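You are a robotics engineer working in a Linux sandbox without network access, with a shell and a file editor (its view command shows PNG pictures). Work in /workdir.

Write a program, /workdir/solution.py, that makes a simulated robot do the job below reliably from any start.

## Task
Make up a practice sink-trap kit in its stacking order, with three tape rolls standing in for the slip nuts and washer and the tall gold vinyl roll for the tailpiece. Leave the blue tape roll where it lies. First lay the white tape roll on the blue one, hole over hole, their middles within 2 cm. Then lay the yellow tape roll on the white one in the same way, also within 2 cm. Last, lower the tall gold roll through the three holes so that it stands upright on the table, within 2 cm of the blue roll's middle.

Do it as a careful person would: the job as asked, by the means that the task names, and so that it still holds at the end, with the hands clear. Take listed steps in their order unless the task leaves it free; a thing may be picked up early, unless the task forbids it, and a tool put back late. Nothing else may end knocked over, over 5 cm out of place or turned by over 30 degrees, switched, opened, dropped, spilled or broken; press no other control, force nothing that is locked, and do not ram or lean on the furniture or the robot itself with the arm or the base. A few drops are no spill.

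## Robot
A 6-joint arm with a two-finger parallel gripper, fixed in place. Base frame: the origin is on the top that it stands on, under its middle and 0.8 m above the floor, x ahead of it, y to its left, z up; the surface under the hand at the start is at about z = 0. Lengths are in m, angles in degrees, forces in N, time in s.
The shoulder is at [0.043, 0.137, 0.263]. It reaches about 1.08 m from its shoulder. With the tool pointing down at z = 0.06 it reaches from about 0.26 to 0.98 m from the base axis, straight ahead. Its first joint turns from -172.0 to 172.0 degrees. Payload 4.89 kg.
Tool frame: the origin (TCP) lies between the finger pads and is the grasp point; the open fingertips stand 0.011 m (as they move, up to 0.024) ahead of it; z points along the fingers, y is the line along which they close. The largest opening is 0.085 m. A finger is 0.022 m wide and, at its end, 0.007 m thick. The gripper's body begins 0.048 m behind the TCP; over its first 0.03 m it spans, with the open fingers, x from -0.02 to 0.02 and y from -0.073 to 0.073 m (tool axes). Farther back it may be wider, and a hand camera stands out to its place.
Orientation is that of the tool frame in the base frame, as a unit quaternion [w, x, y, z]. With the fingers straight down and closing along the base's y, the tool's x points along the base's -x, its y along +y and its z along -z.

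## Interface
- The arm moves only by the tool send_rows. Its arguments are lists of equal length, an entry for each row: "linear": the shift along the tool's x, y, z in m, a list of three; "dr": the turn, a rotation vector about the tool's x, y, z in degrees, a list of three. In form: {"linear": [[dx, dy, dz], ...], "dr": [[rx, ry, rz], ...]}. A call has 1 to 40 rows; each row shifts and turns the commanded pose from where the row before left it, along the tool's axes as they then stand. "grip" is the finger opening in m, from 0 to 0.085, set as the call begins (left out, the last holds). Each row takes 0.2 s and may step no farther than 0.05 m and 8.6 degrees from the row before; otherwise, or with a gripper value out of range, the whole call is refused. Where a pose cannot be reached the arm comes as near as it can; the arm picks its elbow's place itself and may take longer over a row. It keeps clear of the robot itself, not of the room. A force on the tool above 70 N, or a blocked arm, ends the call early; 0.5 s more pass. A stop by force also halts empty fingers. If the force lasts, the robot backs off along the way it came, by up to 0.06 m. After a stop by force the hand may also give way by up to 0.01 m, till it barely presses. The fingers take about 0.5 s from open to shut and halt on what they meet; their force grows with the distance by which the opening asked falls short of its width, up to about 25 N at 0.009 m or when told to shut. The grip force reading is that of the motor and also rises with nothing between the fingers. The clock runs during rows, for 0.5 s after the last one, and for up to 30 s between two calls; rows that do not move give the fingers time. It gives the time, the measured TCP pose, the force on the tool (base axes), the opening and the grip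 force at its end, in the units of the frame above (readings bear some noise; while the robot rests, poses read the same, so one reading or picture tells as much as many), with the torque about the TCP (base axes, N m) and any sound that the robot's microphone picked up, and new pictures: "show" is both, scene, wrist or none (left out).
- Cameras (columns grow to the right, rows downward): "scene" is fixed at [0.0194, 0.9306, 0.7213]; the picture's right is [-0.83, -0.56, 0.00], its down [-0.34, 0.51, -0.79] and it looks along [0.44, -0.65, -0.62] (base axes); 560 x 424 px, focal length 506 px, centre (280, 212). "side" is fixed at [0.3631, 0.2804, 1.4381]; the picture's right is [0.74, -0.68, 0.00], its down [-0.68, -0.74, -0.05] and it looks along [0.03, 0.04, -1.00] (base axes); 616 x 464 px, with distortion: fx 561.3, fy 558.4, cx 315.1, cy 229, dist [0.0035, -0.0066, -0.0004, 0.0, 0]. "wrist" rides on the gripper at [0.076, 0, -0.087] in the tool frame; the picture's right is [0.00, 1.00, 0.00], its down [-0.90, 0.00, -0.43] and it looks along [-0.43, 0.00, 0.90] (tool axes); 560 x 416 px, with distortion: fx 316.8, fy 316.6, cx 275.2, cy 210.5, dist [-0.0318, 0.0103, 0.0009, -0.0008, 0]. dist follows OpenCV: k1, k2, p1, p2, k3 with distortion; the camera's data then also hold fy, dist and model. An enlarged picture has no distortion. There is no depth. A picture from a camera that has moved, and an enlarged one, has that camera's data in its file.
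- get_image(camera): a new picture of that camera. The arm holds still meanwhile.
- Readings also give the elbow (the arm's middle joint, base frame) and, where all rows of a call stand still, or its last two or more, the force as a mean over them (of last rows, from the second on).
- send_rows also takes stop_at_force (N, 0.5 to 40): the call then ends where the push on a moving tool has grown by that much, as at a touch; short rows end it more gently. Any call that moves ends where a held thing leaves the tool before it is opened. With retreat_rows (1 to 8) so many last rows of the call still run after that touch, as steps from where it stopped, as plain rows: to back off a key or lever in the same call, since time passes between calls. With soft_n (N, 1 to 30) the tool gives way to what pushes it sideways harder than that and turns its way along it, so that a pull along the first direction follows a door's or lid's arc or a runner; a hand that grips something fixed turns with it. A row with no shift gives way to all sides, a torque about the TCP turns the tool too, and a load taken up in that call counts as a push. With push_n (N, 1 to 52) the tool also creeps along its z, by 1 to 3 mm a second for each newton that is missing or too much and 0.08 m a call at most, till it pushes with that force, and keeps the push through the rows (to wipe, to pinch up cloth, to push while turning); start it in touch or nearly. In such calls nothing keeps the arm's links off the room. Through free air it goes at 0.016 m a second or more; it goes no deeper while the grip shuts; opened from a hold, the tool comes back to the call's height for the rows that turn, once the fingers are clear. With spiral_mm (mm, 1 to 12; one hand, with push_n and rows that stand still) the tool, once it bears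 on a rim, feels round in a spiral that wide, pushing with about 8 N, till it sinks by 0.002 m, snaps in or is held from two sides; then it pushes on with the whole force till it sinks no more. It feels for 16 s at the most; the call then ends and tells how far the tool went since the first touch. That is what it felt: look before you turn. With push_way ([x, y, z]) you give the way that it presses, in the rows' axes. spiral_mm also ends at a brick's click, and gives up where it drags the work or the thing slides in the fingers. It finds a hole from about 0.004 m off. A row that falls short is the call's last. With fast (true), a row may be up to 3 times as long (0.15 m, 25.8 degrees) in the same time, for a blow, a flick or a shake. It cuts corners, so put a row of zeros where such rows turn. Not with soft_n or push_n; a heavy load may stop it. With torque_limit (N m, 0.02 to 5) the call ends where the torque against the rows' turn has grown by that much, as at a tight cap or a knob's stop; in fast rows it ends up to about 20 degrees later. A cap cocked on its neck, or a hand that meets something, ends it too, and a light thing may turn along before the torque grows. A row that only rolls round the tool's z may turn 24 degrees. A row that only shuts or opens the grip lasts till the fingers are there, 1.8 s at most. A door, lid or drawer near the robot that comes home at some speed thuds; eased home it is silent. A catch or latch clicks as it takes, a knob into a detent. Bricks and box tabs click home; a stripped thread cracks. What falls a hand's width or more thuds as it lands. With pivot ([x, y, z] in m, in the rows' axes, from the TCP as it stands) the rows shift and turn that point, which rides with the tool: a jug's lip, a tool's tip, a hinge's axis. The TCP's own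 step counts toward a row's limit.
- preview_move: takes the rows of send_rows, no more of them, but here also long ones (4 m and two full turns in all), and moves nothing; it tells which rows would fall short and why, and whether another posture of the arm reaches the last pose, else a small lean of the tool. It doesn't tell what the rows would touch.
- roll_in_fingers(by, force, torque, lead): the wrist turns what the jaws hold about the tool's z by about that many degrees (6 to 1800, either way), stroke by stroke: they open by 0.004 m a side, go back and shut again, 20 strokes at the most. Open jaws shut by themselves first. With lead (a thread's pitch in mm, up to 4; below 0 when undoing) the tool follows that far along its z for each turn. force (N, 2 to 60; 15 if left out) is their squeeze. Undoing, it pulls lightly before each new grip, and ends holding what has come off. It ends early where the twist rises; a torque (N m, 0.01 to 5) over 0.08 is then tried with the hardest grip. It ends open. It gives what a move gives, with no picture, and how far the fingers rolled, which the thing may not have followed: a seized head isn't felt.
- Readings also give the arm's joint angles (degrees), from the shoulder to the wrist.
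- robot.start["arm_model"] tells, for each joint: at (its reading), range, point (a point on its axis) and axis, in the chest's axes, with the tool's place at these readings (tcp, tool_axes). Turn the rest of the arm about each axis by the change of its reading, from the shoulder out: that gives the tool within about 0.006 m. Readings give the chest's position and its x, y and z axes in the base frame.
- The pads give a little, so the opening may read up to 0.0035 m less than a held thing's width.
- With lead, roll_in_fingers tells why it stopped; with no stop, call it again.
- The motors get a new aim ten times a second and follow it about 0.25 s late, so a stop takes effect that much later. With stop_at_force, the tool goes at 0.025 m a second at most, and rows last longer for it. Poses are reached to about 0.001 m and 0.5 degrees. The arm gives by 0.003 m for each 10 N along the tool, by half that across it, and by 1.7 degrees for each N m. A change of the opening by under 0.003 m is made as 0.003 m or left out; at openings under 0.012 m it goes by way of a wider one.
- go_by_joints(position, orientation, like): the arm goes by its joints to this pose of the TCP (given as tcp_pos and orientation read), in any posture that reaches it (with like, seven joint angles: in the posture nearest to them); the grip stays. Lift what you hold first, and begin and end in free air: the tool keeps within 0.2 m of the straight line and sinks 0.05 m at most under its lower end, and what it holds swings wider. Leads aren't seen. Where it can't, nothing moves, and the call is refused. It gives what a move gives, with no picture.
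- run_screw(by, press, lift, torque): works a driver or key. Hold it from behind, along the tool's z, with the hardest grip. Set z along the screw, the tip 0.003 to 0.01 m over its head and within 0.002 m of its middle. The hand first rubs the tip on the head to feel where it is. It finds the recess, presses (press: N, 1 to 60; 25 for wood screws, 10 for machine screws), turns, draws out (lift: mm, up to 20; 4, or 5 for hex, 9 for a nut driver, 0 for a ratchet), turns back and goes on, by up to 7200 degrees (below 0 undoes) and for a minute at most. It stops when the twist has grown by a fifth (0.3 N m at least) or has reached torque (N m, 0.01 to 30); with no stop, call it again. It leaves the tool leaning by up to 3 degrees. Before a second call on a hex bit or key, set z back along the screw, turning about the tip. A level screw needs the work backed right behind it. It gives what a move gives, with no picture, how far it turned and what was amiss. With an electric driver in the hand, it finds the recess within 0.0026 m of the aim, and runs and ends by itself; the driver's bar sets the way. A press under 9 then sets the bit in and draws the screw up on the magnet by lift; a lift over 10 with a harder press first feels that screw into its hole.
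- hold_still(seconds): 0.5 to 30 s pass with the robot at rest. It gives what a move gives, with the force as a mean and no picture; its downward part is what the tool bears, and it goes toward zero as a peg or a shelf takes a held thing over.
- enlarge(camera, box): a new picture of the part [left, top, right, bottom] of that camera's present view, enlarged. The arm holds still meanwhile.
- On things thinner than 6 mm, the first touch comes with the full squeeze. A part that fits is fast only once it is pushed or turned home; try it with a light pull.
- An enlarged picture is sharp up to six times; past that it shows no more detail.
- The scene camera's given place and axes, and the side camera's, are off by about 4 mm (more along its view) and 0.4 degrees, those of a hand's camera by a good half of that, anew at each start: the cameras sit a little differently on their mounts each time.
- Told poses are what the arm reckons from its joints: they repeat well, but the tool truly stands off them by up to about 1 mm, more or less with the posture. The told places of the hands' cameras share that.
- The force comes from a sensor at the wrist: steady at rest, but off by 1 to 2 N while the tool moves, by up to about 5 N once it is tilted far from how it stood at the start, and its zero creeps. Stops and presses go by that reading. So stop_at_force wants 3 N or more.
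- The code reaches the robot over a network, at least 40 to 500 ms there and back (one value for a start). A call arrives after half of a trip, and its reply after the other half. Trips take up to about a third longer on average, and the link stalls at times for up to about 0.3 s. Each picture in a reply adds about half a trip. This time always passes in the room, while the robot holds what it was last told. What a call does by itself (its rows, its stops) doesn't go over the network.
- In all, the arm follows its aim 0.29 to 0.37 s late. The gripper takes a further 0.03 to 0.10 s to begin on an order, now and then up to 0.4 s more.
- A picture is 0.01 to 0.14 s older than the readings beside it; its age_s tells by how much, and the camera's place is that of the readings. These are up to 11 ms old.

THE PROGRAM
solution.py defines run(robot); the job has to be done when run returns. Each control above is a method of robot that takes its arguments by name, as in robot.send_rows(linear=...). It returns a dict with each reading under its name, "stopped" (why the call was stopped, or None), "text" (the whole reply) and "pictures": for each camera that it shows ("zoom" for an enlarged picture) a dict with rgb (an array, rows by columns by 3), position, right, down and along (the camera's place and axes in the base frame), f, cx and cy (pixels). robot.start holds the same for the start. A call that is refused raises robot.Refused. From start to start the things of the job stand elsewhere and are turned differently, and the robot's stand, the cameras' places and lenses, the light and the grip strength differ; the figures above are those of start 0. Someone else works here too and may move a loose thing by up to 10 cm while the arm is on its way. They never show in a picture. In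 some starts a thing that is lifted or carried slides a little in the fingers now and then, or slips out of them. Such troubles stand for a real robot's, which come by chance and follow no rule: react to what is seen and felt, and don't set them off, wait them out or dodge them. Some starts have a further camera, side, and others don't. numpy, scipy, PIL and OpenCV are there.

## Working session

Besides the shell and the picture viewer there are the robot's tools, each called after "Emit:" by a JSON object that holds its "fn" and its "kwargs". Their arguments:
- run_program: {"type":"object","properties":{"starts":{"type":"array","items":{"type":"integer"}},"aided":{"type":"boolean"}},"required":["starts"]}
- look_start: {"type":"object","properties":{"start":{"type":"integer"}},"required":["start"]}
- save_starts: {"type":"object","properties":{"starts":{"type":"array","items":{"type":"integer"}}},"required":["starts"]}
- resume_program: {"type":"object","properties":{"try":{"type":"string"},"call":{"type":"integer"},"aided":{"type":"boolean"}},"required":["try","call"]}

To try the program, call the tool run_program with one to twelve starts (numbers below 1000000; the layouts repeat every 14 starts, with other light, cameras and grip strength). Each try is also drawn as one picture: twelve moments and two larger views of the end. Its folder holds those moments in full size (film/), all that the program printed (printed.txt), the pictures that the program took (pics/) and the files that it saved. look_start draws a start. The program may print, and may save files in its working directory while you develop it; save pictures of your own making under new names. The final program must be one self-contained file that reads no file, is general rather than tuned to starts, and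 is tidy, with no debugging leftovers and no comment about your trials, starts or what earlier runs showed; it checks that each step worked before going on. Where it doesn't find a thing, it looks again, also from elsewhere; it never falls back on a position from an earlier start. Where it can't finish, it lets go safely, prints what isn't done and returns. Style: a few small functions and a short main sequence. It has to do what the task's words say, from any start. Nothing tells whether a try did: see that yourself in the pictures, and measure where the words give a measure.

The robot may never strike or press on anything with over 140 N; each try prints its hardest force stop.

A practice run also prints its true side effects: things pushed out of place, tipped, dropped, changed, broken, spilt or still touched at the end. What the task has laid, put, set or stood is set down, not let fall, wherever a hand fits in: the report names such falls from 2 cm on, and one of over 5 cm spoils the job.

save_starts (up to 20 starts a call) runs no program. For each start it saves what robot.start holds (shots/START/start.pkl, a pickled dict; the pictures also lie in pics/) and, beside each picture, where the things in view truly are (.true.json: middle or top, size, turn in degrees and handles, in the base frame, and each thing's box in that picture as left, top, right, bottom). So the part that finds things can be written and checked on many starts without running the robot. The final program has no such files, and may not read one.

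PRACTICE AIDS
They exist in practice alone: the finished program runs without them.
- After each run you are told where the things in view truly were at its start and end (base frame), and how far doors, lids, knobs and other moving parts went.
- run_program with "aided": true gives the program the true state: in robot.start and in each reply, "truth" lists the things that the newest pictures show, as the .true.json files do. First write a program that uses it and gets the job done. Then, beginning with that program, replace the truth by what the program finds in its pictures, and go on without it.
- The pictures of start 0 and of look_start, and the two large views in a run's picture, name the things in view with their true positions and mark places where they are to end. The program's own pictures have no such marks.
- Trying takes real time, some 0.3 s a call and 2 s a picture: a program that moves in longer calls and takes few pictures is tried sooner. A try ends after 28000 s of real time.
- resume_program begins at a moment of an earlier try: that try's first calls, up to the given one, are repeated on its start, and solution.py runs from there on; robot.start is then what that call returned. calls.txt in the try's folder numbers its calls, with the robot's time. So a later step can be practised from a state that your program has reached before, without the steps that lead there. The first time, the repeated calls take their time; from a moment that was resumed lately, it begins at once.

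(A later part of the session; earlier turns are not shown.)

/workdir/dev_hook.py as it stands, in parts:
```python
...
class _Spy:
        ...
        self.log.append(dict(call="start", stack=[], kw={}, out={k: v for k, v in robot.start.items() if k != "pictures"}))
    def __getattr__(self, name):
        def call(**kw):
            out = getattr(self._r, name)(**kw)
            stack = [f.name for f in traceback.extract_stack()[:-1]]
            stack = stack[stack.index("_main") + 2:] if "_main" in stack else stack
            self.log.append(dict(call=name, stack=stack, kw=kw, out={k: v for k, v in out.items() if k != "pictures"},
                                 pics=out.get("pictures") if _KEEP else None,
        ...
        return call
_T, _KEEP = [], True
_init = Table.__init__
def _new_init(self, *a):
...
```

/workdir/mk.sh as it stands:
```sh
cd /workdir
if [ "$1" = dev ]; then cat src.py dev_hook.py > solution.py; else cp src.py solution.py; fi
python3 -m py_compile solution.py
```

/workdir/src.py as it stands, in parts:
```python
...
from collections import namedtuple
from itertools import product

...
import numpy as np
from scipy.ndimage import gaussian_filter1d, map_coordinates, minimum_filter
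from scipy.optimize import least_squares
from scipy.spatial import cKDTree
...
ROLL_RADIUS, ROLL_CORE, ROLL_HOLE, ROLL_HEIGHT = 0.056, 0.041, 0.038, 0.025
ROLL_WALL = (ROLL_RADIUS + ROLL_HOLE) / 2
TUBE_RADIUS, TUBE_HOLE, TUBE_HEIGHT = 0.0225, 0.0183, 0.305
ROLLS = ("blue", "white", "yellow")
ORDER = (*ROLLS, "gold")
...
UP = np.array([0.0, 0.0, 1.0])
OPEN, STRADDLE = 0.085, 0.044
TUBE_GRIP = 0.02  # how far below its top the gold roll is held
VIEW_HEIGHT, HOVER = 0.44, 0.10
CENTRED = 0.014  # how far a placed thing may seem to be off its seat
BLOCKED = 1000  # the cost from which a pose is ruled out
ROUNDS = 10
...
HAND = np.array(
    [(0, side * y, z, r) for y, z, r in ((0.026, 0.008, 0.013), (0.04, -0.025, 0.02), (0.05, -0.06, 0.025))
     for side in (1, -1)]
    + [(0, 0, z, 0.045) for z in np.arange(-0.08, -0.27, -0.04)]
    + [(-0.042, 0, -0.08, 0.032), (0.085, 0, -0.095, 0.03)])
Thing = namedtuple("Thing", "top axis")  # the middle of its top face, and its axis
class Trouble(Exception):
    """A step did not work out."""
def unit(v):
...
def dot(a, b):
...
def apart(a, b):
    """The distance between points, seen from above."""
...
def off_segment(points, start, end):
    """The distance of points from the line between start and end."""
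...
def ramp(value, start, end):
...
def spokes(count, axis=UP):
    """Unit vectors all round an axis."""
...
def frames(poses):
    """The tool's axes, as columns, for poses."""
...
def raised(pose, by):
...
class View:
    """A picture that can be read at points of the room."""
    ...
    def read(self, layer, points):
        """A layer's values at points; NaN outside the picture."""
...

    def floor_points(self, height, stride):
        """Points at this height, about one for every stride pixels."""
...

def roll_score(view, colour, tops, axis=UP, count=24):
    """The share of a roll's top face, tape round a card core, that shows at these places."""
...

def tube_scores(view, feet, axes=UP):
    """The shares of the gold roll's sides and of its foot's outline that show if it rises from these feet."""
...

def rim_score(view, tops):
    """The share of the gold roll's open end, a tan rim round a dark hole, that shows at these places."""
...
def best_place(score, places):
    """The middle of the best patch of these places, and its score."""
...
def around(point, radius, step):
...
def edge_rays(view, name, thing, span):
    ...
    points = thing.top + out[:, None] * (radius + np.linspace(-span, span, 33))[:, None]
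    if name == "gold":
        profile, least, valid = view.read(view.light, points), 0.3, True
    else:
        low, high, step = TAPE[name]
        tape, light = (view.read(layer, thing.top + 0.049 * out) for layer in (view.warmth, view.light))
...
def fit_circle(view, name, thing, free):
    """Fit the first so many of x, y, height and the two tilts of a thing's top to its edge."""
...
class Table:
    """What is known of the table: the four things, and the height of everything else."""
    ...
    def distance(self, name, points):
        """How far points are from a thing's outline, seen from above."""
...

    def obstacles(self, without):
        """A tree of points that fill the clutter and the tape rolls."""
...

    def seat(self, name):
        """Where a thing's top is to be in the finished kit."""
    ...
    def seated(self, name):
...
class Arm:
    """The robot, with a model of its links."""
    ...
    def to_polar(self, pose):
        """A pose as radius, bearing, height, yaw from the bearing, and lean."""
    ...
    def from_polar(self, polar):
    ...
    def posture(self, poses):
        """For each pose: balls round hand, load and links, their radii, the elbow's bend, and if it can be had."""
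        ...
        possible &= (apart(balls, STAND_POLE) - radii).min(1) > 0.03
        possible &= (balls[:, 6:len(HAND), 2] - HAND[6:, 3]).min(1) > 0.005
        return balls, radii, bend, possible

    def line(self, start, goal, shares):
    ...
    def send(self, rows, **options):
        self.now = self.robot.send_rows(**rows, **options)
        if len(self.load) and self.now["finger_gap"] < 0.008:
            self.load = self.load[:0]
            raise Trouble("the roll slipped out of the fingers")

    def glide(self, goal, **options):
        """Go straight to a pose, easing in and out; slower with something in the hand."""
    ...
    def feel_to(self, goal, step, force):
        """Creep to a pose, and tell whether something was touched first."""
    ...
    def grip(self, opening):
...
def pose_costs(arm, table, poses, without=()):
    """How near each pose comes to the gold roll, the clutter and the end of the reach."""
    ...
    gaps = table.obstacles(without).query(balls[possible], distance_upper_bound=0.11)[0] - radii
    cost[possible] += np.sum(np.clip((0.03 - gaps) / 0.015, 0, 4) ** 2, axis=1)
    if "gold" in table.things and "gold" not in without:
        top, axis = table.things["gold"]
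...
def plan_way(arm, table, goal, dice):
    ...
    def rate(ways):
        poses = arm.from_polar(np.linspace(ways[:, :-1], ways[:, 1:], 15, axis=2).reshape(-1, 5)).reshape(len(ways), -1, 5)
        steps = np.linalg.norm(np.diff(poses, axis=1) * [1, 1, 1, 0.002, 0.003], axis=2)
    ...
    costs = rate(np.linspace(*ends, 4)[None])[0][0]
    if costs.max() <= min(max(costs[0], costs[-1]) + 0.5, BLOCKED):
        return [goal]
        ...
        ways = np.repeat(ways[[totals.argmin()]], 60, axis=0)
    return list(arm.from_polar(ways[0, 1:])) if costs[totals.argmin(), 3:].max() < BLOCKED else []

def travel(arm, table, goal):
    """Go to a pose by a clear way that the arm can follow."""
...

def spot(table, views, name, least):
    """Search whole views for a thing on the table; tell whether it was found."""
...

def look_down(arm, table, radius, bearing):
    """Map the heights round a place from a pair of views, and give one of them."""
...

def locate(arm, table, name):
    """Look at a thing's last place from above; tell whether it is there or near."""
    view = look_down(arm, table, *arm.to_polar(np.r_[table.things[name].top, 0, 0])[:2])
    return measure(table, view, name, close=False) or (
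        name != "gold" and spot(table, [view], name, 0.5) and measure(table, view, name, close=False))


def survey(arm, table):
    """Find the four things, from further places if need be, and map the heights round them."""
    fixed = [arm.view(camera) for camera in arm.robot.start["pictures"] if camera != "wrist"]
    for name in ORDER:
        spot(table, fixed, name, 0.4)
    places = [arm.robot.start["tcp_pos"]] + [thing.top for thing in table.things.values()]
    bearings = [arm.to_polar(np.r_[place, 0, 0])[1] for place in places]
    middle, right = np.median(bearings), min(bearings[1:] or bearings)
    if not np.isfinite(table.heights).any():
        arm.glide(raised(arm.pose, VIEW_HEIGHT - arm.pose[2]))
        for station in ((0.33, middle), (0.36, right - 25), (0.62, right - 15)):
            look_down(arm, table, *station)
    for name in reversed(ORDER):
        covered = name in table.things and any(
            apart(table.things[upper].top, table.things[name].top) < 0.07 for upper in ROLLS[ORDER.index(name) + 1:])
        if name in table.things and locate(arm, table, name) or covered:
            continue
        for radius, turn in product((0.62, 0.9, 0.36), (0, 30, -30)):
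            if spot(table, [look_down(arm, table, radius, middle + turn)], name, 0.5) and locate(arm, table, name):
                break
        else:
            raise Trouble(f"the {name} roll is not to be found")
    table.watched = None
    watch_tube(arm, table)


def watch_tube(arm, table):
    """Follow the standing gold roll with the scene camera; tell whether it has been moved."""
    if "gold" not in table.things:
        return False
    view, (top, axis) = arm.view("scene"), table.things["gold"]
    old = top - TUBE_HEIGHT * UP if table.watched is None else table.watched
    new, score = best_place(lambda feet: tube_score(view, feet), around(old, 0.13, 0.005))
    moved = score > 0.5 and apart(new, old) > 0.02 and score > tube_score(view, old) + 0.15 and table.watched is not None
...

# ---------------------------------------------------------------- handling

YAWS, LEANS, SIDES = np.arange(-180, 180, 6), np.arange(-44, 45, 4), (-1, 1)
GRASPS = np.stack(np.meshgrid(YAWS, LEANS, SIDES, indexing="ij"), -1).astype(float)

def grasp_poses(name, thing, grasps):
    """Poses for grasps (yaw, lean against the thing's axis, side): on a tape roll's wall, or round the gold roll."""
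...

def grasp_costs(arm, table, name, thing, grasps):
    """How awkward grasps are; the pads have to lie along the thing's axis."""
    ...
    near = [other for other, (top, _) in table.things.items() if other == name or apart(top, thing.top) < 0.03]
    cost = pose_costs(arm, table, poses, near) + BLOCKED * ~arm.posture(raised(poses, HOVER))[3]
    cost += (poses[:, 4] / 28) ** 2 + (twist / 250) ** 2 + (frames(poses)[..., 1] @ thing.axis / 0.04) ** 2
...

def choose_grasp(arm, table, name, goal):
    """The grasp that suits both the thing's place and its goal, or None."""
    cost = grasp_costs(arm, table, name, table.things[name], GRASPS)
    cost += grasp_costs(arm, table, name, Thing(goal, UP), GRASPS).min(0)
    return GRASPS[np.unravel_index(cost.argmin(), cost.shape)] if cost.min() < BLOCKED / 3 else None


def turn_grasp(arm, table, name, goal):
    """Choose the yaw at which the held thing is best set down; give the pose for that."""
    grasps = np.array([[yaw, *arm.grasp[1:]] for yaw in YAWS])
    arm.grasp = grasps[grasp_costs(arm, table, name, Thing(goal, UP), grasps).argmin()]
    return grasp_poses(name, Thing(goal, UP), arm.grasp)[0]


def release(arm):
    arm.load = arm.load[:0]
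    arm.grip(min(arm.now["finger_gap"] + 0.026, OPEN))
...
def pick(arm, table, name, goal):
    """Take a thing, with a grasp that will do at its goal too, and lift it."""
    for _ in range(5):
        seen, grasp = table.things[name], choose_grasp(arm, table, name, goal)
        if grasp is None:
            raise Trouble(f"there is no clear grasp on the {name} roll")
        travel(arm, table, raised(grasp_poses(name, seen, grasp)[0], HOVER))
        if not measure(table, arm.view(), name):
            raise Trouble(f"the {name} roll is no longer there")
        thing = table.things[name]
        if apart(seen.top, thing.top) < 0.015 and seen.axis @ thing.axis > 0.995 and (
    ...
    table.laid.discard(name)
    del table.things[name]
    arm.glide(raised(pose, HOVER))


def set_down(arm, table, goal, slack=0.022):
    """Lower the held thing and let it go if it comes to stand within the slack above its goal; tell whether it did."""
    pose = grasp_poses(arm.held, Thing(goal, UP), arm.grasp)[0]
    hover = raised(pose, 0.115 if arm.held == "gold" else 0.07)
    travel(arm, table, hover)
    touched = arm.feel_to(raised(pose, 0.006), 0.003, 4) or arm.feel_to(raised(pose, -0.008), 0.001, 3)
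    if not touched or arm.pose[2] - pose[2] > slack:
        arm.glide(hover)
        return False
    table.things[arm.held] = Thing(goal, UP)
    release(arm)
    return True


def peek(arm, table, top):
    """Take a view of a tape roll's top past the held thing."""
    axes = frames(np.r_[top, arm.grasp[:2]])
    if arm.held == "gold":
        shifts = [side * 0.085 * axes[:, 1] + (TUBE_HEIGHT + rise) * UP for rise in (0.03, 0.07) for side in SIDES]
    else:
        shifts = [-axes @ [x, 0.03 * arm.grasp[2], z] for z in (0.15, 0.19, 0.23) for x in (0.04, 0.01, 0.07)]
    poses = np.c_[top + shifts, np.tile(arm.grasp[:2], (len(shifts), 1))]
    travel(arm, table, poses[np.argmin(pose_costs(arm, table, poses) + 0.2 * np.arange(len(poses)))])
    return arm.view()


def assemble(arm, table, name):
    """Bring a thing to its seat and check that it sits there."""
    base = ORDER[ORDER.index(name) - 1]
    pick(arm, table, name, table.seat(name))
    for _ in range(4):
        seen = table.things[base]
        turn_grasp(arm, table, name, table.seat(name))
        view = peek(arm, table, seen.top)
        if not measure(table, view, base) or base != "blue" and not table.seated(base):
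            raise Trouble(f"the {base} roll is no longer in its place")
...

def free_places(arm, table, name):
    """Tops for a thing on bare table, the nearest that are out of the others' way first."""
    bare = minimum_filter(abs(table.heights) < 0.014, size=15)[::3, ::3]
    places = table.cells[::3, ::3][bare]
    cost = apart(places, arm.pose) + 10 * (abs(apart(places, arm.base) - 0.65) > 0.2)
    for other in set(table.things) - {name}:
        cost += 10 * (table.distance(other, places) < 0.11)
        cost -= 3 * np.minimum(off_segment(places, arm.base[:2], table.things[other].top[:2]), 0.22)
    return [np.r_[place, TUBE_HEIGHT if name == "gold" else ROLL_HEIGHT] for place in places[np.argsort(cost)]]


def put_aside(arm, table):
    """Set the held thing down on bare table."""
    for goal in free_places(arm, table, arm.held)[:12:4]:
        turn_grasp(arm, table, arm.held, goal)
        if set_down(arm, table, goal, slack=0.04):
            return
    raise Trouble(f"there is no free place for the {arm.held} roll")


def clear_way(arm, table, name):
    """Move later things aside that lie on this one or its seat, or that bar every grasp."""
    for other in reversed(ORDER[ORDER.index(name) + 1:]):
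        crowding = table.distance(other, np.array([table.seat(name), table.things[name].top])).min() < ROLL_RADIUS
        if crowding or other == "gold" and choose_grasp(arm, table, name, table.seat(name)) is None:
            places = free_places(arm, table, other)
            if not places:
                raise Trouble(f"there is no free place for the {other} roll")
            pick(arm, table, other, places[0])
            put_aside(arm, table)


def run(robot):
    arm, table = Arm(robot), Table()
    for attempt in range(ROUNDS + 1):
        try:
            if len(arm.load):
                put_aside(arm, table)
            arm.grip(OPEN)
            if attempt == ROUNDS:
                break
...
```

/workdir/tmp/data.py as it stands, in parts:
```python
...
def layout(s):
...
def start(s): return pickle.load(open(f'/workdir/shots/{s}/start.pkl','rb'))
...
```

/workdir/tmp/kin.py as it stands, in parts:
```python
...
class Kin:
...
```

View /workdir/tmp/a.png

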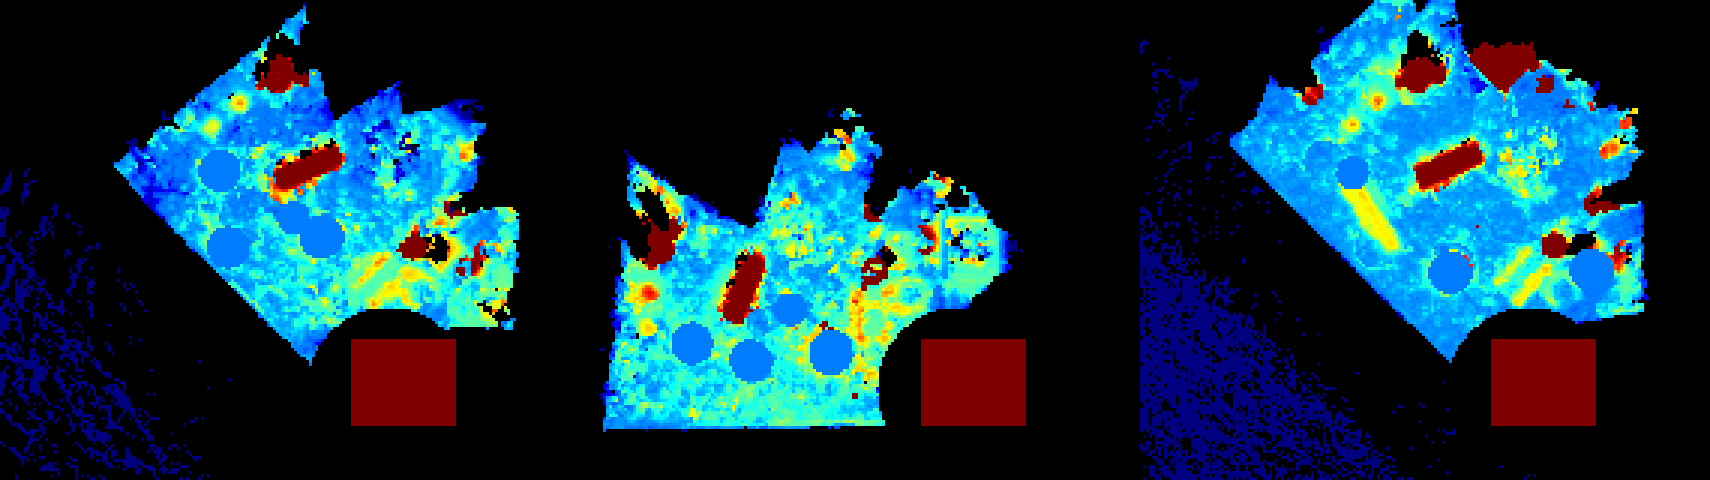

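```bash
cd /workdir && python3 - <<'E'
s=open('src.py').read()
def between(a,b,new):
    global s
    i=s.index(a); j=s.index(b,i) if b else len(s)
    s=s[:i]+new+s[j:]
def rep(a,b):
    global s
    assert s.count(a)==1,(a,s.count(a)); s=s.replace(a,b)

between('def tube_scores','def rim_score','''def foot_outline(view, feet, axes, angles):
    """Directions across the gold roll, and out of its foot's outline at these angles, as a view shows it."""
    sight = unit(feet - view.eye)
    across, fan = unit(np.cross(axes, sight)), np.radians(angles)[:, None]
    return across, np.sin(fan) * across + np.cos(fan) * np.cross(across, sight)


def tube_score(view, feet, axes=UP):
    """The share of the gold roll's outline that shows if it runs from these feet along these axes."""
    def edge(points, out):
        inner, outer = (view.read(view.warmth, points + TUBE_RADIUS * share * out) for share in (0.6, 1.45))
        return np.nan_to_num(ramp(inner, 0.3, 0.6) * ramp(inner - outer, 0.1, 0.35))

    feet, axes = feet[..., None, :], axes[..., None, :]
    spine = feet + axes * np.linspace(0.012, TUBE_HEIGHT - 0.012, 12)[:, None]
    across, out = foot_outline(view, feet, axes, [-50, -25, 0, 25, 50])
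    return np.minimum(edge(spine, across), edge(spine, -across)).mean(-1) * (0.7 + 0.3 * edge(feet, out).mean(-1))


''')

between('    def obstacles(self, without):','    def seat(self','''    def under(self, name):
        """The cells that a thing takes up in the map."""
        return self.distance(name, self.cells) < (0.033 if name == "gold" else 0.018)

    def take(self, name):
        """Note that a thing has left its place."""
        self.heights[self.under(name)] = 0
        return self.things.pop(name)

    def obstacles(self, without):
        """A tree of points that fill the clutter and the tape rolls."""
        tall = (self.heights > 0.024) & ~np.any([self.under(name) for name in self.things], axis=0)
        levels = [np.c_[self.cells[tall], self.heights[tall] - drop] for drop in np.arange(0, 0.45, 0.015)]
        levels += [thing.top + ROLL_RADIUS * spokes(24, thing.axis) for name, thing in self.things.items()
                   if name in ROLLS and name not in without]
        points = np.vstack(levels)
        return cKDTree(points[points[:, 2] > 0])

    def resting_height(self, name, top):
        """How high a tape roll's top is if it lies flat here, on the table or on an earlier roll."""
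        return ROLL_HEIGHT + max((thing.top[2] for other, thing in self.things.items()
                                  if other in ROLLS[:ROLLS.index(name)] and apart(thing.top, top) < 0.05), default=0)

''')
rep('''        if len(self.load) and self.now["finger_gap"] < 0.008:
            self.load = self.load[:0]
            raise Trouble("the roll slipped out of the fingers")
''','''        if len(self.load) and (self.now["finger_gap"] < 0.008 or "left the tool" in self.now["text"]):
            self.load = self.load[:0]
            raise Trouble(f"the {self.held} roll slipped out of the fingers")
''')
rep('''        possible &= (balls[:, 6:len(HAND), 2] - HAND[6:, 3]).min(1) > 0.005
''','''        possible &= (balls[:, 6:len(held), 2] - held[6:, 3]).min(1) > -0.005
''')
rep('''    def floor_points(self''','''    def at_height(self, point, height):
        """The point at this height that shows at the same place."""
        ray = point - self.eye
        return np.r_[self.eye[:2] + ray[:2] * (height - self.eye[2]) / ray[2], height]

    def floor_points(self''')
rep('''    if costs.max() <= min(max(costs[0], costs[-1]) + 0.5, BLOCKED):''','''    if costs.max() <= min(max(costs[0], costs[-1]) + 2, BLOCKED):''')

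between('def spot(table','def look_down','''def spot(view, name):
    """Search a whole view for a thing on the table; give the best match and its score."""
    if name != "gold":
        top, score = best_place(lambda tops: roll_score(view, name, tops), view.floor_points(ROLL_HEIGHT, 2))
        return Thing(top, UP), score
    found = []
    for axis in (UP, *spokes(120)):
        feet = view.floor_points(0 if axis[2] else TUBE_RADIUS, 3)
        middle = view.read(view.warmth, feet + axis * TUBE_HEIGHT * np.array([0.1, 0.5, 0.9])[:, None, None])
        foot, score = best_place(lambda feet: tube_score(view, feet, axis), feet[(middle > 0.5).all(0)])
        found.append((Thing(foot + TUBE_HEIGHT * axis, axis), score))
    return max(found, key=lambda pair: pair[1])


def measure(table, view, name, close=True):
    """Find a thing near its last place; a close view also gives a tape roll's height and tilt."""
    def match(top, axis, radius):
        score = lambda tops: rim_score(view, tops) if name == "gold" else roll_score(view, name, tops, axis)
        top, best = best_place(score, around(top, radius, 0.0025))
        return Thing(top, axis), best

    thing, best = match(*table.things[name], 0.13)
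    if close and name != "gold" and best < 0.8:
        axes = [UP, *unit(UP + 0.25 * spokes(8)), *unit(UP + 0.55 * spokes(10))]
        thing, best = max((match(view.at_height(thing.top, height), axis, 0.03)
                           for height in (0.025, 0.04, 0.06, 0.08) for axis in axes), key=lambda pair: pair[1])
    if best < 0.4:
        return False
    if name != "gold":
        thing = fit_circle(view, name, thing, 5 if close else 2)
        height = table.resting_height(name, thing.top)
        if thing.axis[2] > np.cos(np.radians(7)) and (abs(thing.top[2] - height) < 0.017 or not close):
            thing = Thing(view.at_height(thing.top, height), UP)
    table.take(name)
    table.things[name] = fit_circle(view, name, thing, 2)
    return True


''')
between('def locate(','def watch_tube','''def locate(arm, table, name):
    """Look at a thing's last place from above; tell whether it is there or near."""
    top, axis = table.things[name]
    lying = name == "gold" and axis[2] < 0.5
    view = look_down(arm, table, *arm.to_polar(np.r_[top - lying * axis * TUBE_HEIGHT / 2, 0, 0])[:2])
    if not lying:
        return measure(table, view, name, close=False)
    table.things[name], score = spot(view, name)
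    return score > 0.6


def search(arm, table, name):
    """Find a thing with the fixed cameras, or else from one place after another."""
    def views():
        here = arm.to_polar(arm.pose)[:2]
        yield from (arm.view(camera) for camera in arm.robot.start["pictures"] if camera != "wrist")
        middle = arm.to_polar(np.r_[arm.robot.start["tcp_pos"], 0, 0])[1] + 15
        for station in (here, *product((0.62, 0.9, 0.36), middle + np.array([0, 30, -30]))):
            yield look_down(arm, table, *station)

    table.things.pop(name, None)
    for view in views():
        thing, score = spot(view, name)
        if score > 0.45:
            table.things[name] = thing
            if locate(arm, table, name):
                return
            del table.things[name]
    raise Trouble(f"the {name} roll is not to be found")


def survey(arm, table):
    """Make sure of the four things, from the top of the kit down, and map the heights round them."""
    for name in reversed(ORDER):
        covered = name in table.things and any(
            apart(table.things[upper].top, table.things[name].top) < 0.08 for upper in ROLLS[ORDER.index(name) + 1:])
        if not covered and not (name in table.things and locate(arm, table, name)):
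            search(arm, table, name)
    if table.watched is None:
        bearings = [arm.to_polar(np.r_[thing.top, 0, 0])[1] for thing in table.things.values()]
        for station in ((0.33, np.mean(bearings)), (0.36, min(bearings) - 25), (0.62, min(bearings) - 15)):
            look_down(arm, table, *station)
    table.watched = table.things["gold"].top - TUBE_HEIGHT * UP
    watch_tube(arm, table, follow=False)


''')
between('def watch_tube','# ---------------------------------------------------------------- handling','''def watch_tube(arm, table, follow=True):
    """Follow the standing gold roll with the scene camera; tell whether it has been moved."""
    view, old = arm.view("scene"), table.watched
    new, score = best_place(lambda feet: tube_score(view, feet), around(old, 0.13, 0.005))
    moved = follow and score > 0.5 and apart(new, old) > 0.02 and score > tube_score(view, old) + 0.15
    if moved:
        table.things["gold"] = Thing(table.take("gold").top + new - old, UP)
    if moved or not follow and score > 0.5:
        table.watched = new
    return moved


def hang(arm):
    """By how many degrees of lean the held gold roll hangs off the vertical, from the edge of its foot."""
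    view, tips = arm.view(), np.arange(16, -16, -0.1)
    down = frames(np.c_[np.tile(arm.pose[:4], (len(tips), 1)), tips])[:, None, :, 2]
    feet = arm.pose[:3] + (TUBE_HEIGHT - TUBE_GRIP) * down
    outline = feet + TUBE_RADIUS * foot_outline(view, feet, -down, [-30, -15, 0, 15, 30])[1]
    steps = sum(abs(gaussian_filter1d(view.read(layer, outline), 4, axis=0, order=1)) for layer in (view.warmth, view.light))
    steps = np.nan_to_num(np.median(steps, axis=1))
    first = np.argmax(steps > 0.02)
    return tips[first + steps[first:first + 12].argmax()] if steps[first] > 0.02 else 0


''')
between('def set_down','def assemble','''def set_down(arm, table, goal, slack=0.022):
    """Lower the held thing and let it go if it comes to stand within the slack above its goal; tell whether it did."""
    for _ in range(3):
        pose = grasp_poses(arm.held, Thing(goal, UP), arm.grasp)[0]
        hover = raised(pose, 0.115 if arm.held == "gold" else 0.07)
        travel(arm, table, hover)
        tip = hang(arm) if arm.held == "gold" else 0
        if abs(tip) < 1.2:
            break
        arm.grasp[1] -= tip
    else:
        return False
    touched = arm.feel_to(raised(pose, 0.006), 0.003, 4) or arm.feel_to(raised(pose, -0.008), 0.001, 3)
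    if not touched or arm.pose[2] - pose[2] > slack:
        arm.glide(hover)
        return False
    table.things[arm.held] = Thing(goal, UP)
    release(arm)
    return True


def peek(arm, table, top):
    """Take a view of a tape roll's top past the held thing."""
    yaw, lean, side = arm.grasp
    if arm.held == "gold":
        poses = raised(grasp_poses("gold", Thing(table.seat("gold"), UP), arm.grasp), 0.115)
    else:
        poses = np.array([np.r_[top - frames(np.r_[top, yaw + turn, lean]) @ [x, 0.03 * side, z], yaw + turn, lean]
                          for turn in (0, 20, -20, 40, -40, 70, -70) for z in (0.15, 0.2) for x in (0.04, 0, 0.08)])
    travel(arm, table, poses[np.argmin(pose_costs(arm, table, poses) + 0.2 * np.arange(len(poses)))])
    return arm.view()


''')
rep('''        if not measure(table, view, base) or base''','''        if not measure(table, view, base, close=name != "gold") or base''')
rep('''        if name == "gold":
            arm.grasp[1] -= hang(arm, view)
        moved = watch_tube(arm, table) or apart(seen.top, table.things[base].top) > 0.015
''','''        moved = name != "gold" and watch_tube(arm, table) or apart(seen.top, table.things[base].top) > 0.015
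''')
rep('''    del table.things[name]
    arm.glide(raised(pose, HOVER))
''','''    table.take(name)
    arm.glide(raised(pose, HOVER))
''')
rep('''        if not measure(table, arm.view(), name):
            raise Trouble(f"the {name} roll is no longer there")
''','''        if not (name == "gold" and seen.axis[2] < 0.5 or measure(table, arm.view(), name)):
            raise Trouble(f"the {name} roll is no longer there")
''')
between('def free_places',None,'''def free_places(arm, table, name):
    """Tops for a thing on bare table, the smoothest and nearest that are out of the others' way first."""
    rough = maximum_filter(np.minimum(abs(table.heights), 1), footprint=apart(np.indices((13, 13)).T, [6, 6]) < 6.5)
    places = table.cells[rough < 0.024]
    cost = 30 * rough[rough < 0.024] + apart(places, arm.pose) + 3 * (abs(apart(places, arm.base) - 0.65) > 0.2)
    for other in set(table.things) - {name}:
        cost += 10 * (table.distance(other, places) < 0.1)
        cost -= 3 * np.minimum(off_segment(places, arm.base[:2], table.things[other].top[:2]), 0.22)
    while len(places) and np.isfinite(cost.min()):
        place = places[cost.argmin()]
        yield np.r_[place, TUBE_HEIGHT if name == "gold" else ROLL_HEIGHT]
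        cost[apart(places, place) < 0.08] = np.inf


def put_aside(arm, table):
    """Set the held thing down on bare table."""
    for goal in islice(free_places(arm, table, arm.held), 8):
        if turn_grasp(arm, table, arm.held, goal) and set_down(arm, table, goal, slack=0.04):
            return
    raise Trouble(f"there is no free place for the {arm.held} roll")


def clear_way(arm, table, name):
    """Move later things aside that lie on this one or its seat, or that bar every grasp."""
    for other in reversed(ORDER[ORDER.index(name) + 1:]):
        crowding = table.distance(other, np.array([table.seat(name), table.things[name].top])).min() < ROLL_RADIUS
        if crowding or other == "gold" and choose_grasp(arm, table, name, table.seat(name)) is None:
            pick(arm, table, other, next(free_places(arm, table, other), table.things[other].top))
            put_aside(arm, table)
            survey(arm, table)


def run(robot):
    arm, table = Arm(robot), Table()
    for attempt in range(ROUNDS + 1):
        try:
            if len(arm.load):
                put_aside(arm, table)
            elif arm.pose[2] < VIEW_HEIGHT - 0.06:
                release(arm)
            if attempt == ROUNDS:
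                break
            arm.grip(OPEN)
            survey(arm, table)
            for name in ORDER[1:]:
                if not table.seated(name):
                    clear_way(arm, table, name)
                    assemble(arm, table, name)
            arm.glide(raised(arm.pose, 0.05))
            print("Done: the kit is made up.")
            return
        except (Trouble, robot.Refused) as trouble:
            print("Trouble:", trouble)
    print("Not done:", ", ".join(f"the {name} roll is not in place" for name in ORDER[1:] if name not in table.laid))
''')
between('def turn_grasp','def release','''def turn_grasp(arm, table, name, goal):
    """Choose the yaw at which the held thing is best set down; tell whether one will do."""
    grasps = np.array([[yaw, *arm.grasp[1:]] for yaw in YAWS])
    cost = grasp_costs(arm, table, name, Thing(goal, UP), grasps)
    arm.grasp = grasps[cost.argmin()]
    return cost.min() < BLOCKED


''')
rep('import product','import islice, product')
rep('minimum_filter\n','maximum_filter\n')
open('src.py','w').write(s)
E
cat > tmp/t8.py <<'E'
import pickle,sys,glob,time,numpy as np
sys.path[:0]=['/workdir','/workdir/tmp']
from src import *
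import src
out=[]
for r in sorted(glob.glob('runs/00[678]_*')):
    D=pickle.load(open(r+'/log.pkl','rb')); L=D['log']
    class Rb: start=L[0]['out']
    arm=Arm(Rb)
    for i,e in enumerate(L):
      if e['call']=='get_image' and ('peek' in e['stack'] or e['stack'][0]=='place') and e['kw']['camera']=='wrist' and 'gold' not in e['things']:
        arm.now=L[i-1]['out']; arm.view=lambda:View(e['pics']['wrist'])
        t=[t for t in e['out']['truth'] if t['name']=='vinyl roll'][0]
        d=np.array(t['centre'])-arm.pose[:3]; y=np.radians(arm.pose[3])
        print(r[5:],'hang %.1f true %.1f'%(hang(arm),np.degrees(np.arctan2(d[0]*np.cos(y)+d[1]*np.sin(y),-d[2]))),t['tilt'],end=' | ')
E
python3 tmp/t8.py
```

```text
006_start0 hang -0.4 true -0.9 1 | 006_start1 hang -0.2 true -0.6 0 | 007_start11 hang 0.3 true -0.8 1 | 007_start12 hang -1.3 true -1.5 1 | 007_start3 hang -0.3 true -0.8 0 | 007_start4 hang 0.0 true -0.3 0 | 007_start6 hang 0.0 true 1.3 0 | 007_start7 hang -0.5 true 1.7 0 | 007_start9 hang -0.5 true -0.2 0 | 008_start10 hang -0.4 true -1.6 0 | 008_start10 hang -6.9 true -7.9 7 | 008_start10 hang -5.2 true -6.2 5 | 008_start10 hang -9.1 true -10.1 9 | 008_start2 hang 0.0 true -1.0 0 | 008_start2 hang -6.3 true -7.4 6 | 008_start5 hang 0.6 true -0.8 1 | 008_start5 hang 0.0 true -1.2 0 | 008_start8 hang 0.1 true 1.0 0 | 008_start8 hang -6.9 true -6.2 7 | 
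```

```bash
cd /workdir && python3 - <<'E'
s=open('src.py').read()
def between(a,b,new):
    global s
    i=s.index(a); j=s.index(b,i) if b else len(s)
    s=s[:i]+new+s[j:]
def rep(a,b):
    global s
    assert s.count(a)==1,(a,s.count(a)); s=s.replace(a,b)
rep('''        possible &= (balls[:, 6:len(held), 2] - held[6:, 3]).min(1) > -0.005
''','''        possible &= (balls[:, 6:len(HAND), 2] - HAND[6:, 3]).min(1) > 0.005
        possible &= (balls[:, len(HAND):, 2] > 0.008).all(1)
''')
between('def grasp_poses','def grasp_costs','''def fingertip_drop(lean):
    """How far the shut fingers reach below the TCP, and a margin."""
    return 0.023 * np.cos(np.radians(lean)) + 0.011 * np.sin(np.radians(abs(lean))) + 0.003


def grasp_poses(name, thing, grasps):
    """Poses for grasps (yaw, lean against the thing's axis, side): on a tape roll's wall, or round the gold roll."""
    yaw, lean, side = np.atleast_2d(grasps).T
    forward = thing.axis[0] * np.cos(np.radians(yaw)) + thing.axis[1] * np.sin(np.radians(yaw))
    poses = np.c_[np.tile(thing.top, (len(yaw), 1)), yaw, np.degrees(np.arctan2(-forward, thing.axis[2]))]
    if name == "gold":
        reach = np.outer(TUBE_GRIP + 0.01 * np.sin(np.radians(abs(lean))), UP)
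    else:
        reach = np.c_[0.012 * np.sin(np.radians(lean)), ROLL_WALL * side, ROLL_HEIGHT - fingertip_drop(lean)]
    poses += np.c_[dot(frames(poses), reach[:, None]), 0 * lean, lean]
    poses[:, 2] = np.maximum(poses[:, 2], fingertip_drop(poses[:, 4]) - 0.002)
    return poses


''')
between('def choose_grasp','def turn_grasp','''def choose_grasp(arm, table, name, goal):
    """The grasp that suits both the thing's place and its goal, or None; either end of a fallen roll can be its top."""
    top, axis = table.things[name]
    ends = [Thing(top, axis), Thing(top - TUBE_HEIGHT * axis, -axis)][:1 + table.fallen(name)]
    cost = np.array([grasp_costs(arm, table, name, end, GRASPS) for end in ends])
    cost += grasp_costs(arm, table, name, Thing(goal, UP), GRASPS).min(0)
    end, *grasp = np.unravel_index(cost.argmin(), cost.shape)
    table.things[name] = ends[end]
    return GRASPS[tuple(grasp)].copy() if cost.min() < BLOCKED / 3 else None


''')
rep('''        seen, grasp = table.things[name], choose_grasp(arm, table, name, goal)
''','''        grasp, seen = choose_grasp(arm, table, name, goal), table.things[name]
''')
rep('name == "gold" and seen.axis[2] < 0.5 or measure','table.fallen(name) or measure')
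rep('''    lying = name == "gold" and axis[2] < 0.5
    view = look_down(arm, table, *arm.to_polar(np.r_[top - lying * axis * TUBE_HEIGHT / 2, 0, 0])[:2])
    if not lying:
''','''    view = look_down(arm, table, *arm.to_polar(np.r_[top - table.fallen(name) * axis * TUBE_HEIGHT / 2, 0, 0])[:2])
    if not table.fallen(name):
''')
rep('''    def under(self, name):''','''    def fallen(self, name):
        return name == "gold" and self.things[name].axis[2] < 0.5

    def under(self, name):''')
rep('''    view, old = arm.view("scene"), table.watched
''','''    if table.fallen("gold"):
        return False
    view, old = arm.view("scene"), table.watched
''')
rep('''        tall = (self.heights > 0.024) & ~np.any([self.under(name) for name in self.things], axis=0)
''','''        tall = self.heights > 0.024
        for name in self.things:
            tall &= ~self.under(name)
''')
open('src.py','w').write(s)
E
cat > tmp/sim.py <<'E'
# kinematic dry run of the planning, with true places instead of pictures
import os; os.environ['OMP_NUM_THREADS']=os.environ['OPENBLAS_NUM_THREADS']='1'
import pickle,sys,glob,time,numpy as np,traceback
sys.path[:0]=['/workdir','/workdir/tmp']
import src,data
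from src import *
def setup(s):
    D=pickle.load(open(glob.glob(f'/workdir/runs/00[67]_start{s}/log.pkl')[0],'rb')); return D['log'][0]['out'],D['heights'].astype('f8')
def trial(a):
    s,seed,mode=a; start,H=setup(s); lay=data.layout(s); rng=np.random.default_rng(seed*100+s)
    class Rb:
        pass
        def preview_move(self,**k): return {'text':''}
    rb=Rb(); rb.start=start
    class A(Arm):
        P=None; n=0; dist=0; gap=1; clut=1
        @property
        def pose(self): return self.P.copy()
        def rows(self,p): return {}
        def glide(self,goal,**k):
            way=self.line(self.P,goal,np.linspace(0,1,30)); b,r,bend,ok=self.posture(way)
            if not ok.all(): notes.append('imp:'+traceback.extract_stack()[-2].name)
            if 'gold' in T.things and traceback.extract_stack()[-2].name=='travel':
                t,ax=T.things['gold']; self.gap=min(self.gap,(off_segment(b,t,t-.305*ax)-r-.0225).min())
            self.clut=min(self.clut,(T.obstacles(ROLLS).query(b)[0]-r).min())
            if len(self.load): self.dist+=np.linalg.norm(np.diff(way[:,:3],axis=0),axis=1).sum()
            self.P=way[-1]; self.n+=1
        def feel_to(self,goal,step,f): self.P=goal.copy(); return True
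        def grip(self,o): return .044 if cur[0]=='gold' else .02
        def view(self,c=''): return None
    notes=[]; cur=['']
    arm=A(rb); arm.now=dict(finger_gap=.02); T=Table(); T.heights=H.copy()
    for n in ORDER: T.things[n]=Thing(np.r_[lay[n][:2],.305 if n=='gold' else .025],UP)
    for n in ORDER: T.heights[T.distance(n,T.cells)<.035]=0
    if seed:
        for _ in range(999):
            n=ORDER[rng.integers(4)] if mode=='move' else 'gold'; old=T.things[n]; a=rng.uniform(0,6.283); u=np.array([np.cos(a),np.sin(a),0])
            if mode=='move': T.things[n]=Thing(old.top+u*rng.uniform(.04,.1),UP)
            else:
                f=lay['gold']+(lay['blue']-lay['gold'])*rng.uniform(0,1)+np.r_[rng.normal(size=2)*.08,0]; f[2]=.0225; T.things[n]=Thing(f+.305*u,u)
                for k,m in enumerate(ROLLS): T.things[m]=Thing(np.r_[lay['blue'][:2],.025*(k+1)],UP); T.laid.add(m)
            h=T.heights[T.distance(n,T.cells)<.01]
            if h.max()<.024 and np.isfinite(h).mean()>.9 and apart(T.things[n].top,arm.base)<1.06 and all(T.distance(n,T.things[m].top)>(.03 if m=='gold' else .064) for m in ORDER if m!=n): break
            T.things[n]=old
    arm.P=arm.from_polar([.47,arm.to_polar(np.r_[lay['blue'],0,0])[1],.44,0,0])
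    src.measure=lambda *a,**k:True; src.watch_tube=lambda *a,**k:False; src.hang=lambda a:0; src.survey=lambda *a:notes.append('aside')
    op=src.pick
    def pk(arm,t,name,goal): cur[0]=name; op(arm,t,name,goal); notes.append('%s%d'%(name[0],arm.grasp[1]))
    src.pick=pk; t0=time.time()
    try:
        for name in ORDER[1:]:
            if not T.seated(name): src.clear_way(arm,T,name); src.assemble(arm,T,name)
    except Trouble as e: notes.append('FAIL %s %s'%(e,[f.name for f in traceback.extract_tb(e.__traceback__)][1:]))
    src.pick=op
    return '%d/%d %s glides %d carry %.2f gap %.0f clut %.0f %.0fs'%(s,seed,' '.join(notes),arm.n,arm.dist,arm.gap*1000,arm.clut*1000,time.time()-t0)
if __name__=='__main__':
    from multiprocessing import Pool
    seeds=eval(sys.argv[1]); mode=sys.argv[2]
    with Pool(os.cpu_count()) as p:
        for r in p.imap(trial,[(s,k,mode) for k in seeds for s in range(14)]): print(r,flush=True)
E
nproc; time python3 tmp/sim.py [0] move
```

```text
2
0/0 w-24 y-24 g0 glides 20 carry 1.37 gap 41 clut 28 3s
1/0 w-24 y32 g0 glides 20 carry 1.35 gap 41 clut 33 2s
2/0 w0 y12 g0 glides 20 carry 1.46 gap 41 clut 67 2s
3/0 w8 y0 g0 glides 24 carry 1.45 gap 41 clut 31 3s
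4/0 w0 y0 g0 glides 28 carry 2.19 gap 41 clut 37 5s
5/0 w0 y-40 g0 glides 26 carry 1.41 gap 41 clut 31 3s
6/0 w0 y0 g0 glides 24 carry 1.49 gap 41 clut 82 3s
7/0 w28 y44 g0 glides 30 carry 2.82 gap 32 clut 14 5s
8/0 w-16 y24 g0 glides 24 carry 1.50 gap 40 clut 62 2s
9/0 w0 y0 g-4 glides 24 carry 1.32 gap 40 clut 12 3s
10/0 w-24 y40 g0 glides 26 carry 1.38 gap 41 clut 74 4s
11/0 w16 y16 g0 glides 30 carry 1.57 gap 41 clut 35 4s
12/0 w12 y-4 g8 glides 26 carry 1.71 gap 40 clut 24 4s
13/0 w-20 y-16 g0 glides 28 carry 1.53 gap 41 clut 14 4s
real	0m26.507s
user	0m47.688s
sys	0m0.592s
```

```bash
cd /workdir && python3 tmp/sim.py "range(1,9)" move > tmp/sim_move.txt; grep -cE "FAIL" tmp/sim_move.txt; grep -E "FAIL|imp|aside" tmp/sim_move.txt; awk '{for(i=1;i<=NF;i++) if($i=="gap"&&$(i+1)<22 || $i=="clut"&&$(i+1)<3) {print; break}}' tmp/sim_move.txt | grep -vE "FAIL|imp|aside"; echo; python3 tmp/sim.py "range(1,4)" lie > tmp/sim_lie.txt; grep -c FAIL tmp/sim_lie.txt; grep -E "FAIL|imp" tmp/sim_lie.txt; head -8 tmp/sim_lie.txt
```

```text
1
7/4 w8 y36 FAIL there is no clear way for the arm ['assemble', 'set_down', 'travel'] glides 20 carry 1.78 gap 49 clut -6 6s
7/1 w28 y28 g0 glides 28 carry 1.98 gap 32 clut 2 5s
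0/3 w-12 y-12 g0 glides 26 carry 1.69 gap 29 clut 1 5s
10/3 w24 y40 g0 glides 30 carry 2.24 gap 21 clut 67 5s
11/4 w12 y12 g0 glides 30 carry 1.64 gap 16 clut 35 4s
11/5 w20 y-40 g0 glides 26 carry 1.55 gap 19 clut 22 3s
2/6 w20 y20 g0 glides 26 carry 1.68 gap 8 clut 67 4s

9
3/1 g44 FAIL there is no clear way for the arm ['assemble', 'peek', 'travel'] glides 3 carry 0.10 gap 65 clut 36 1s
5/1 g44 FAIL there is no clear way for the arm ['assemble', 'peek', 'travel'] glides 3 carry 0.10 gap 65 clut 80 1s
13/1 g44 FAIL there is no clear way for the arm ['assemble', 'peek', 'travel'] glides 3 carry 0.10 gap 65 clut 1 2s
3/2 g44 FAIL there is no clear way for the arm ['assemble', 'peek', 'travel'] glides 3 carry 0.10 gap 64 clut 33 1s
5/2 g44 FAIL there is no clear way for the arm ['assemble', 'peek', 'travel'] glides 3 carry 0.10 gap 64 clut 32 1s
13/2 g44 FAIL there is no clear way for the arm ['assemble', 'peek', 'travel'] glides 3 carry 0.10 gap 65 clut 6 2s
3/3 g44 FAIL there is no clear way for the arm ['assemble', 'peek', 'travel'] glides 3 carry 0.10 gap 64 clut 36 1s
5/3 g44 FAIL there is no clear way for the arm ['assemble', 'peek', 'travel'] glides 3 carry 0.10 gap 64 clut 26 1s
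13/3 g44 FAIL there is no clear way for the arm ['assemble', 'peek', 'travel'] glides 5 carry 0.10 gap 65 clut 25 2s
0/1 g44 glides 8 carry 0.43 gap 64 clut -9 1s
1/1 g44 glides 8 carry 0.59 gap 64 clut 38 1s
2/1 g44 glides 6 carry 0.44 gap 63 clut 20 0s
3/1 g44 FAIL there is no clear way for the arm ['assemble', 'peek', 'travel'] glides 3 carry 0.10 gap 65 clut 36 1s
4/1 g44 glides 8 carry 0.56 gap 65 clut 39 1s
5/1 g44 FAIL there is no clear way for the arm ['assemble', 'peek', 'travel'] glides 3 carry 0.10 gap 65 clut 80 1s
6/1 g44 glides 8 carry 0.46 gap 65 clut 101 1s
7/1 g44 glides 10 carry 0.62 gap 64 clut -9 1s
```

```bash
cd /workdir && python3 - <<'E'
s=open('src.py').read()
def between(a,b,new):
    global s
    i=s.index(a); j=s.index(b,i) if b else len(s)
    s=s[:i]+new+s[j:]
def rep(a,b):
    global s
    assert s.count(a)==1,(a,s.count(a)); s=s.replace(a,b)
rep('VIEW_HEIGHT, HOVER = 0.44, 0.10','VIEW_HEIGHT, HOVER = 0.44, 0.11')
rep('hover = raised(pose, 0.115 if arm.held','hover = raised(pose, HOVER if arm.held')
rep('UP), arm.grasp), 0.115)','UP), arm.grasp), HOVER)')
rep('~arm.posture(raised(poses, HOVER))[3]','~arm.posture(raised(poses, HOVER + 0.01))[3]')
rep('ways[:, 1:], 15, axis=2)','ways[:, 1:], 24, axis=2)')
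rep('costs[totals.argmin(), 3:]','costs[totals.argmin(), 4:]')
rep('''    cost[possible] += np.sum(np.clip((0.03 - gaps) / 0.015, 0, 4) ** 2, axis=1)
''','''    cost[possible] += np.sum(np.clip((0.03 - gaps) / 0.015, 0, 4) ** 2 + 30 * ramp(gaps, 0.008, -0.008), axis=1)
''')
between('def clear_way','def run','''def clear_way(arm, table, name):
    """Move later things aside that lie on this one or its seat, or bar every grasp; stand a fallen roll up."""
    for other in reversed(ORDER[ORDER.index(name):]):
        if other == name:
            move = table.fallen(name)
        else:
            move = table.distance(other, np.array([table.seat(name), table.things[name].top])).min() < ROLL_RADIUS
            move |= other == "gold" and choose_grasp(arm, table, name, table.seat(name)) is None
        if move:
            pick(arm, table, other, next(free_places(arm, table, other), table.things[other].top))
            put_aside(arm, table)
            survey(arm, table)


''')
open('src.py','w').write(s)

h=open('dev_hook.py').read()
h=h.replace('''            out = getattr(self._r, name)(**kw)
            stack = [f.name for f in traceback.extract_stack()[:-1]]
''','''            stack = [f.name for f in traceback.extract_stack()[:-1]]
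            out = self._provoke(name, stack, kw) or getattr(self._r, name)(**kw)
''')
h=h.replace('''    def __getattr__''','''    def _provoke(self, name, stack, kw):
        arm = _A[0] if _A else None
        if name != "send_rows" or arm is None or not len(arm.load) or arm.held not in _DROP: return None
        where, shift, tip = _DROP[arm.held]
        if where not in stack: return None
        del _DROP[arm.held]
        rng = np.random.default_rng(int(self._r.start["pictures"]["scene"]["rgb"].sum()) + len(_DROP))
        a, d = rng.uniform(0, 6.283), rng.uniform(*shift)
        if where == "peek":
            n = int(len(kw["linear"]) * rng.uniform(0.3, 0.7)) + 1
            arm.now = self._r.send_rows(linear=kw["linear"][:n], dr=kw["dr"][:n])
        goal = arm.pose + [d * np.cos(a), d * np.sin(a), 0.0 if arm.held == "gold" else 0.03, rng.uniform(-30, 30) * (tip > 0), tip * rng.choice([-1, 1])]
        self._r.send_rows(**arm.rows(arm.line(arm.pose, goal, np.linspace(0, 1, 13)[1:])))
        z = dict(linear=[[0, 0, 0]] * 5, dr=[[0, 0, 0]] * 5)
        self._r.send_rows(grip=0.07 if arm.held == "gold" else 0.044, **z)
        return self._r.send_rows(grip=0, **z)
    def __getattr__''')
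h=h.replace('''_init = Table.__init__''','''_A, _DROP = [], {}  #DROP
_ainit = Arm.__init__
def _new_ainit(self, *a):
    _ainit(self, *a); _A[:] = [self]
Arm.__init__ = _new_ainit
_init = Table.__init__''')
open('dev_hook.py','w').write(h)
open('mk.sh','w').write('''cd /workdir
# sh mk.sh dev ['dict(gold=("peek"|"feel_to",(min,max shift),tip))']  -> dev build, optionally with provoked drops
if [ "$1" = dev ]; then cat src.py dev_hook.py | sed "s/_A, _DROP = .*#DROP/_A, _DROP = [], ${2:-dict()}/" > solution.py; else cp src.py solution.py; fi
python3 -m py_compile solution.py
''')
E
python3 tmp/sim.py "range(0,7)" move > tmp/sim_move.txt; grep -E "FAIL|imp|aside" tmp/sim_move.txt; awk '{for(i=1;i<=NF;i++) if($i=="gap"&&$(i+1)<22 || $i=="clut"&&$(i+1)<5) {print; break}}' tmp/sim_move.txt | grep -vE "FAIL|imp|aside"; echo; python3 tmp/sim.py "range(1,4)" lie > tmp/sim_lie.txt; grep -E "FAIL|imp" tmp/sim_lie.txt; head -3 tmp/sim_lie.txt; sh mk.sh dev 'dict(gold=("peek",(0,0.01),12))'; grep -n "_DROP = " solution.py
```

```text
10/0 w-24 y40 FAIL there is no clear way for the arm ['assemble', 'set_down', 'travel'] glides 16 carry 1.04 gap 50 clut 81 5s
10/2 w4 y40 FAIL there is no clear way for the arm ['assemble', 'set_down', 'travel'] glides 16 carry 1.16 gap 50 clut 81 6s
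7/4 w8 y40 FAIL there is no clear way for the arm ['assemble', 'set_down', 'travel'] glides 20 carry 1.98 gap 43 clut 12 8s
10/4 w28 y40 FAIL there is no clear way for the arm ['assemble', 'set_down', 'travel'] glides 16 carry 1.63 gap 47 clut 56 5s
10/5 w8 y40 FAIL there is no clear way for the arm ['assemble', 'set_down', 'travel'] glides 14 carry 1.20 gap 50 clut 81 5s
10/6 w12 y40 FAIL there is no clear way for the arm ['assemble', 'set_down', 'travel'] glides 14 carry 1.21 gap 49 clut 81 5s
10/3 w24 y40 g0 glides 30 carry 2.24 gap 21 clut 67 6s
11/4 w12 y12 g0 glides 30 carry 1.67 gap 16 clut 35 5s
11/5 w20 y-40 g0 glides 26 carry 1.58 gap 19 clut 29 3s
12/5 w20 y-4 g8 glides 26 carry 2.16 gap 19 clut -7 4s
2/6 w20 y20 g0 glides 26 carry 1.70 gap 8 clut 67 5s

0/1 g44 aside g0 glides 11 carry 0.85 gap 50 clut -11 1s
1/1 g44 aside g0 glides 11 carry 0.89 gap 50 clut 38 1s
2/1 g44 aside g0 glides 11 carry 0.73 gap 50 clut 20 1s
845:_A, _DROP = [], dict(gold=("peek",(0,0.01),12))
```

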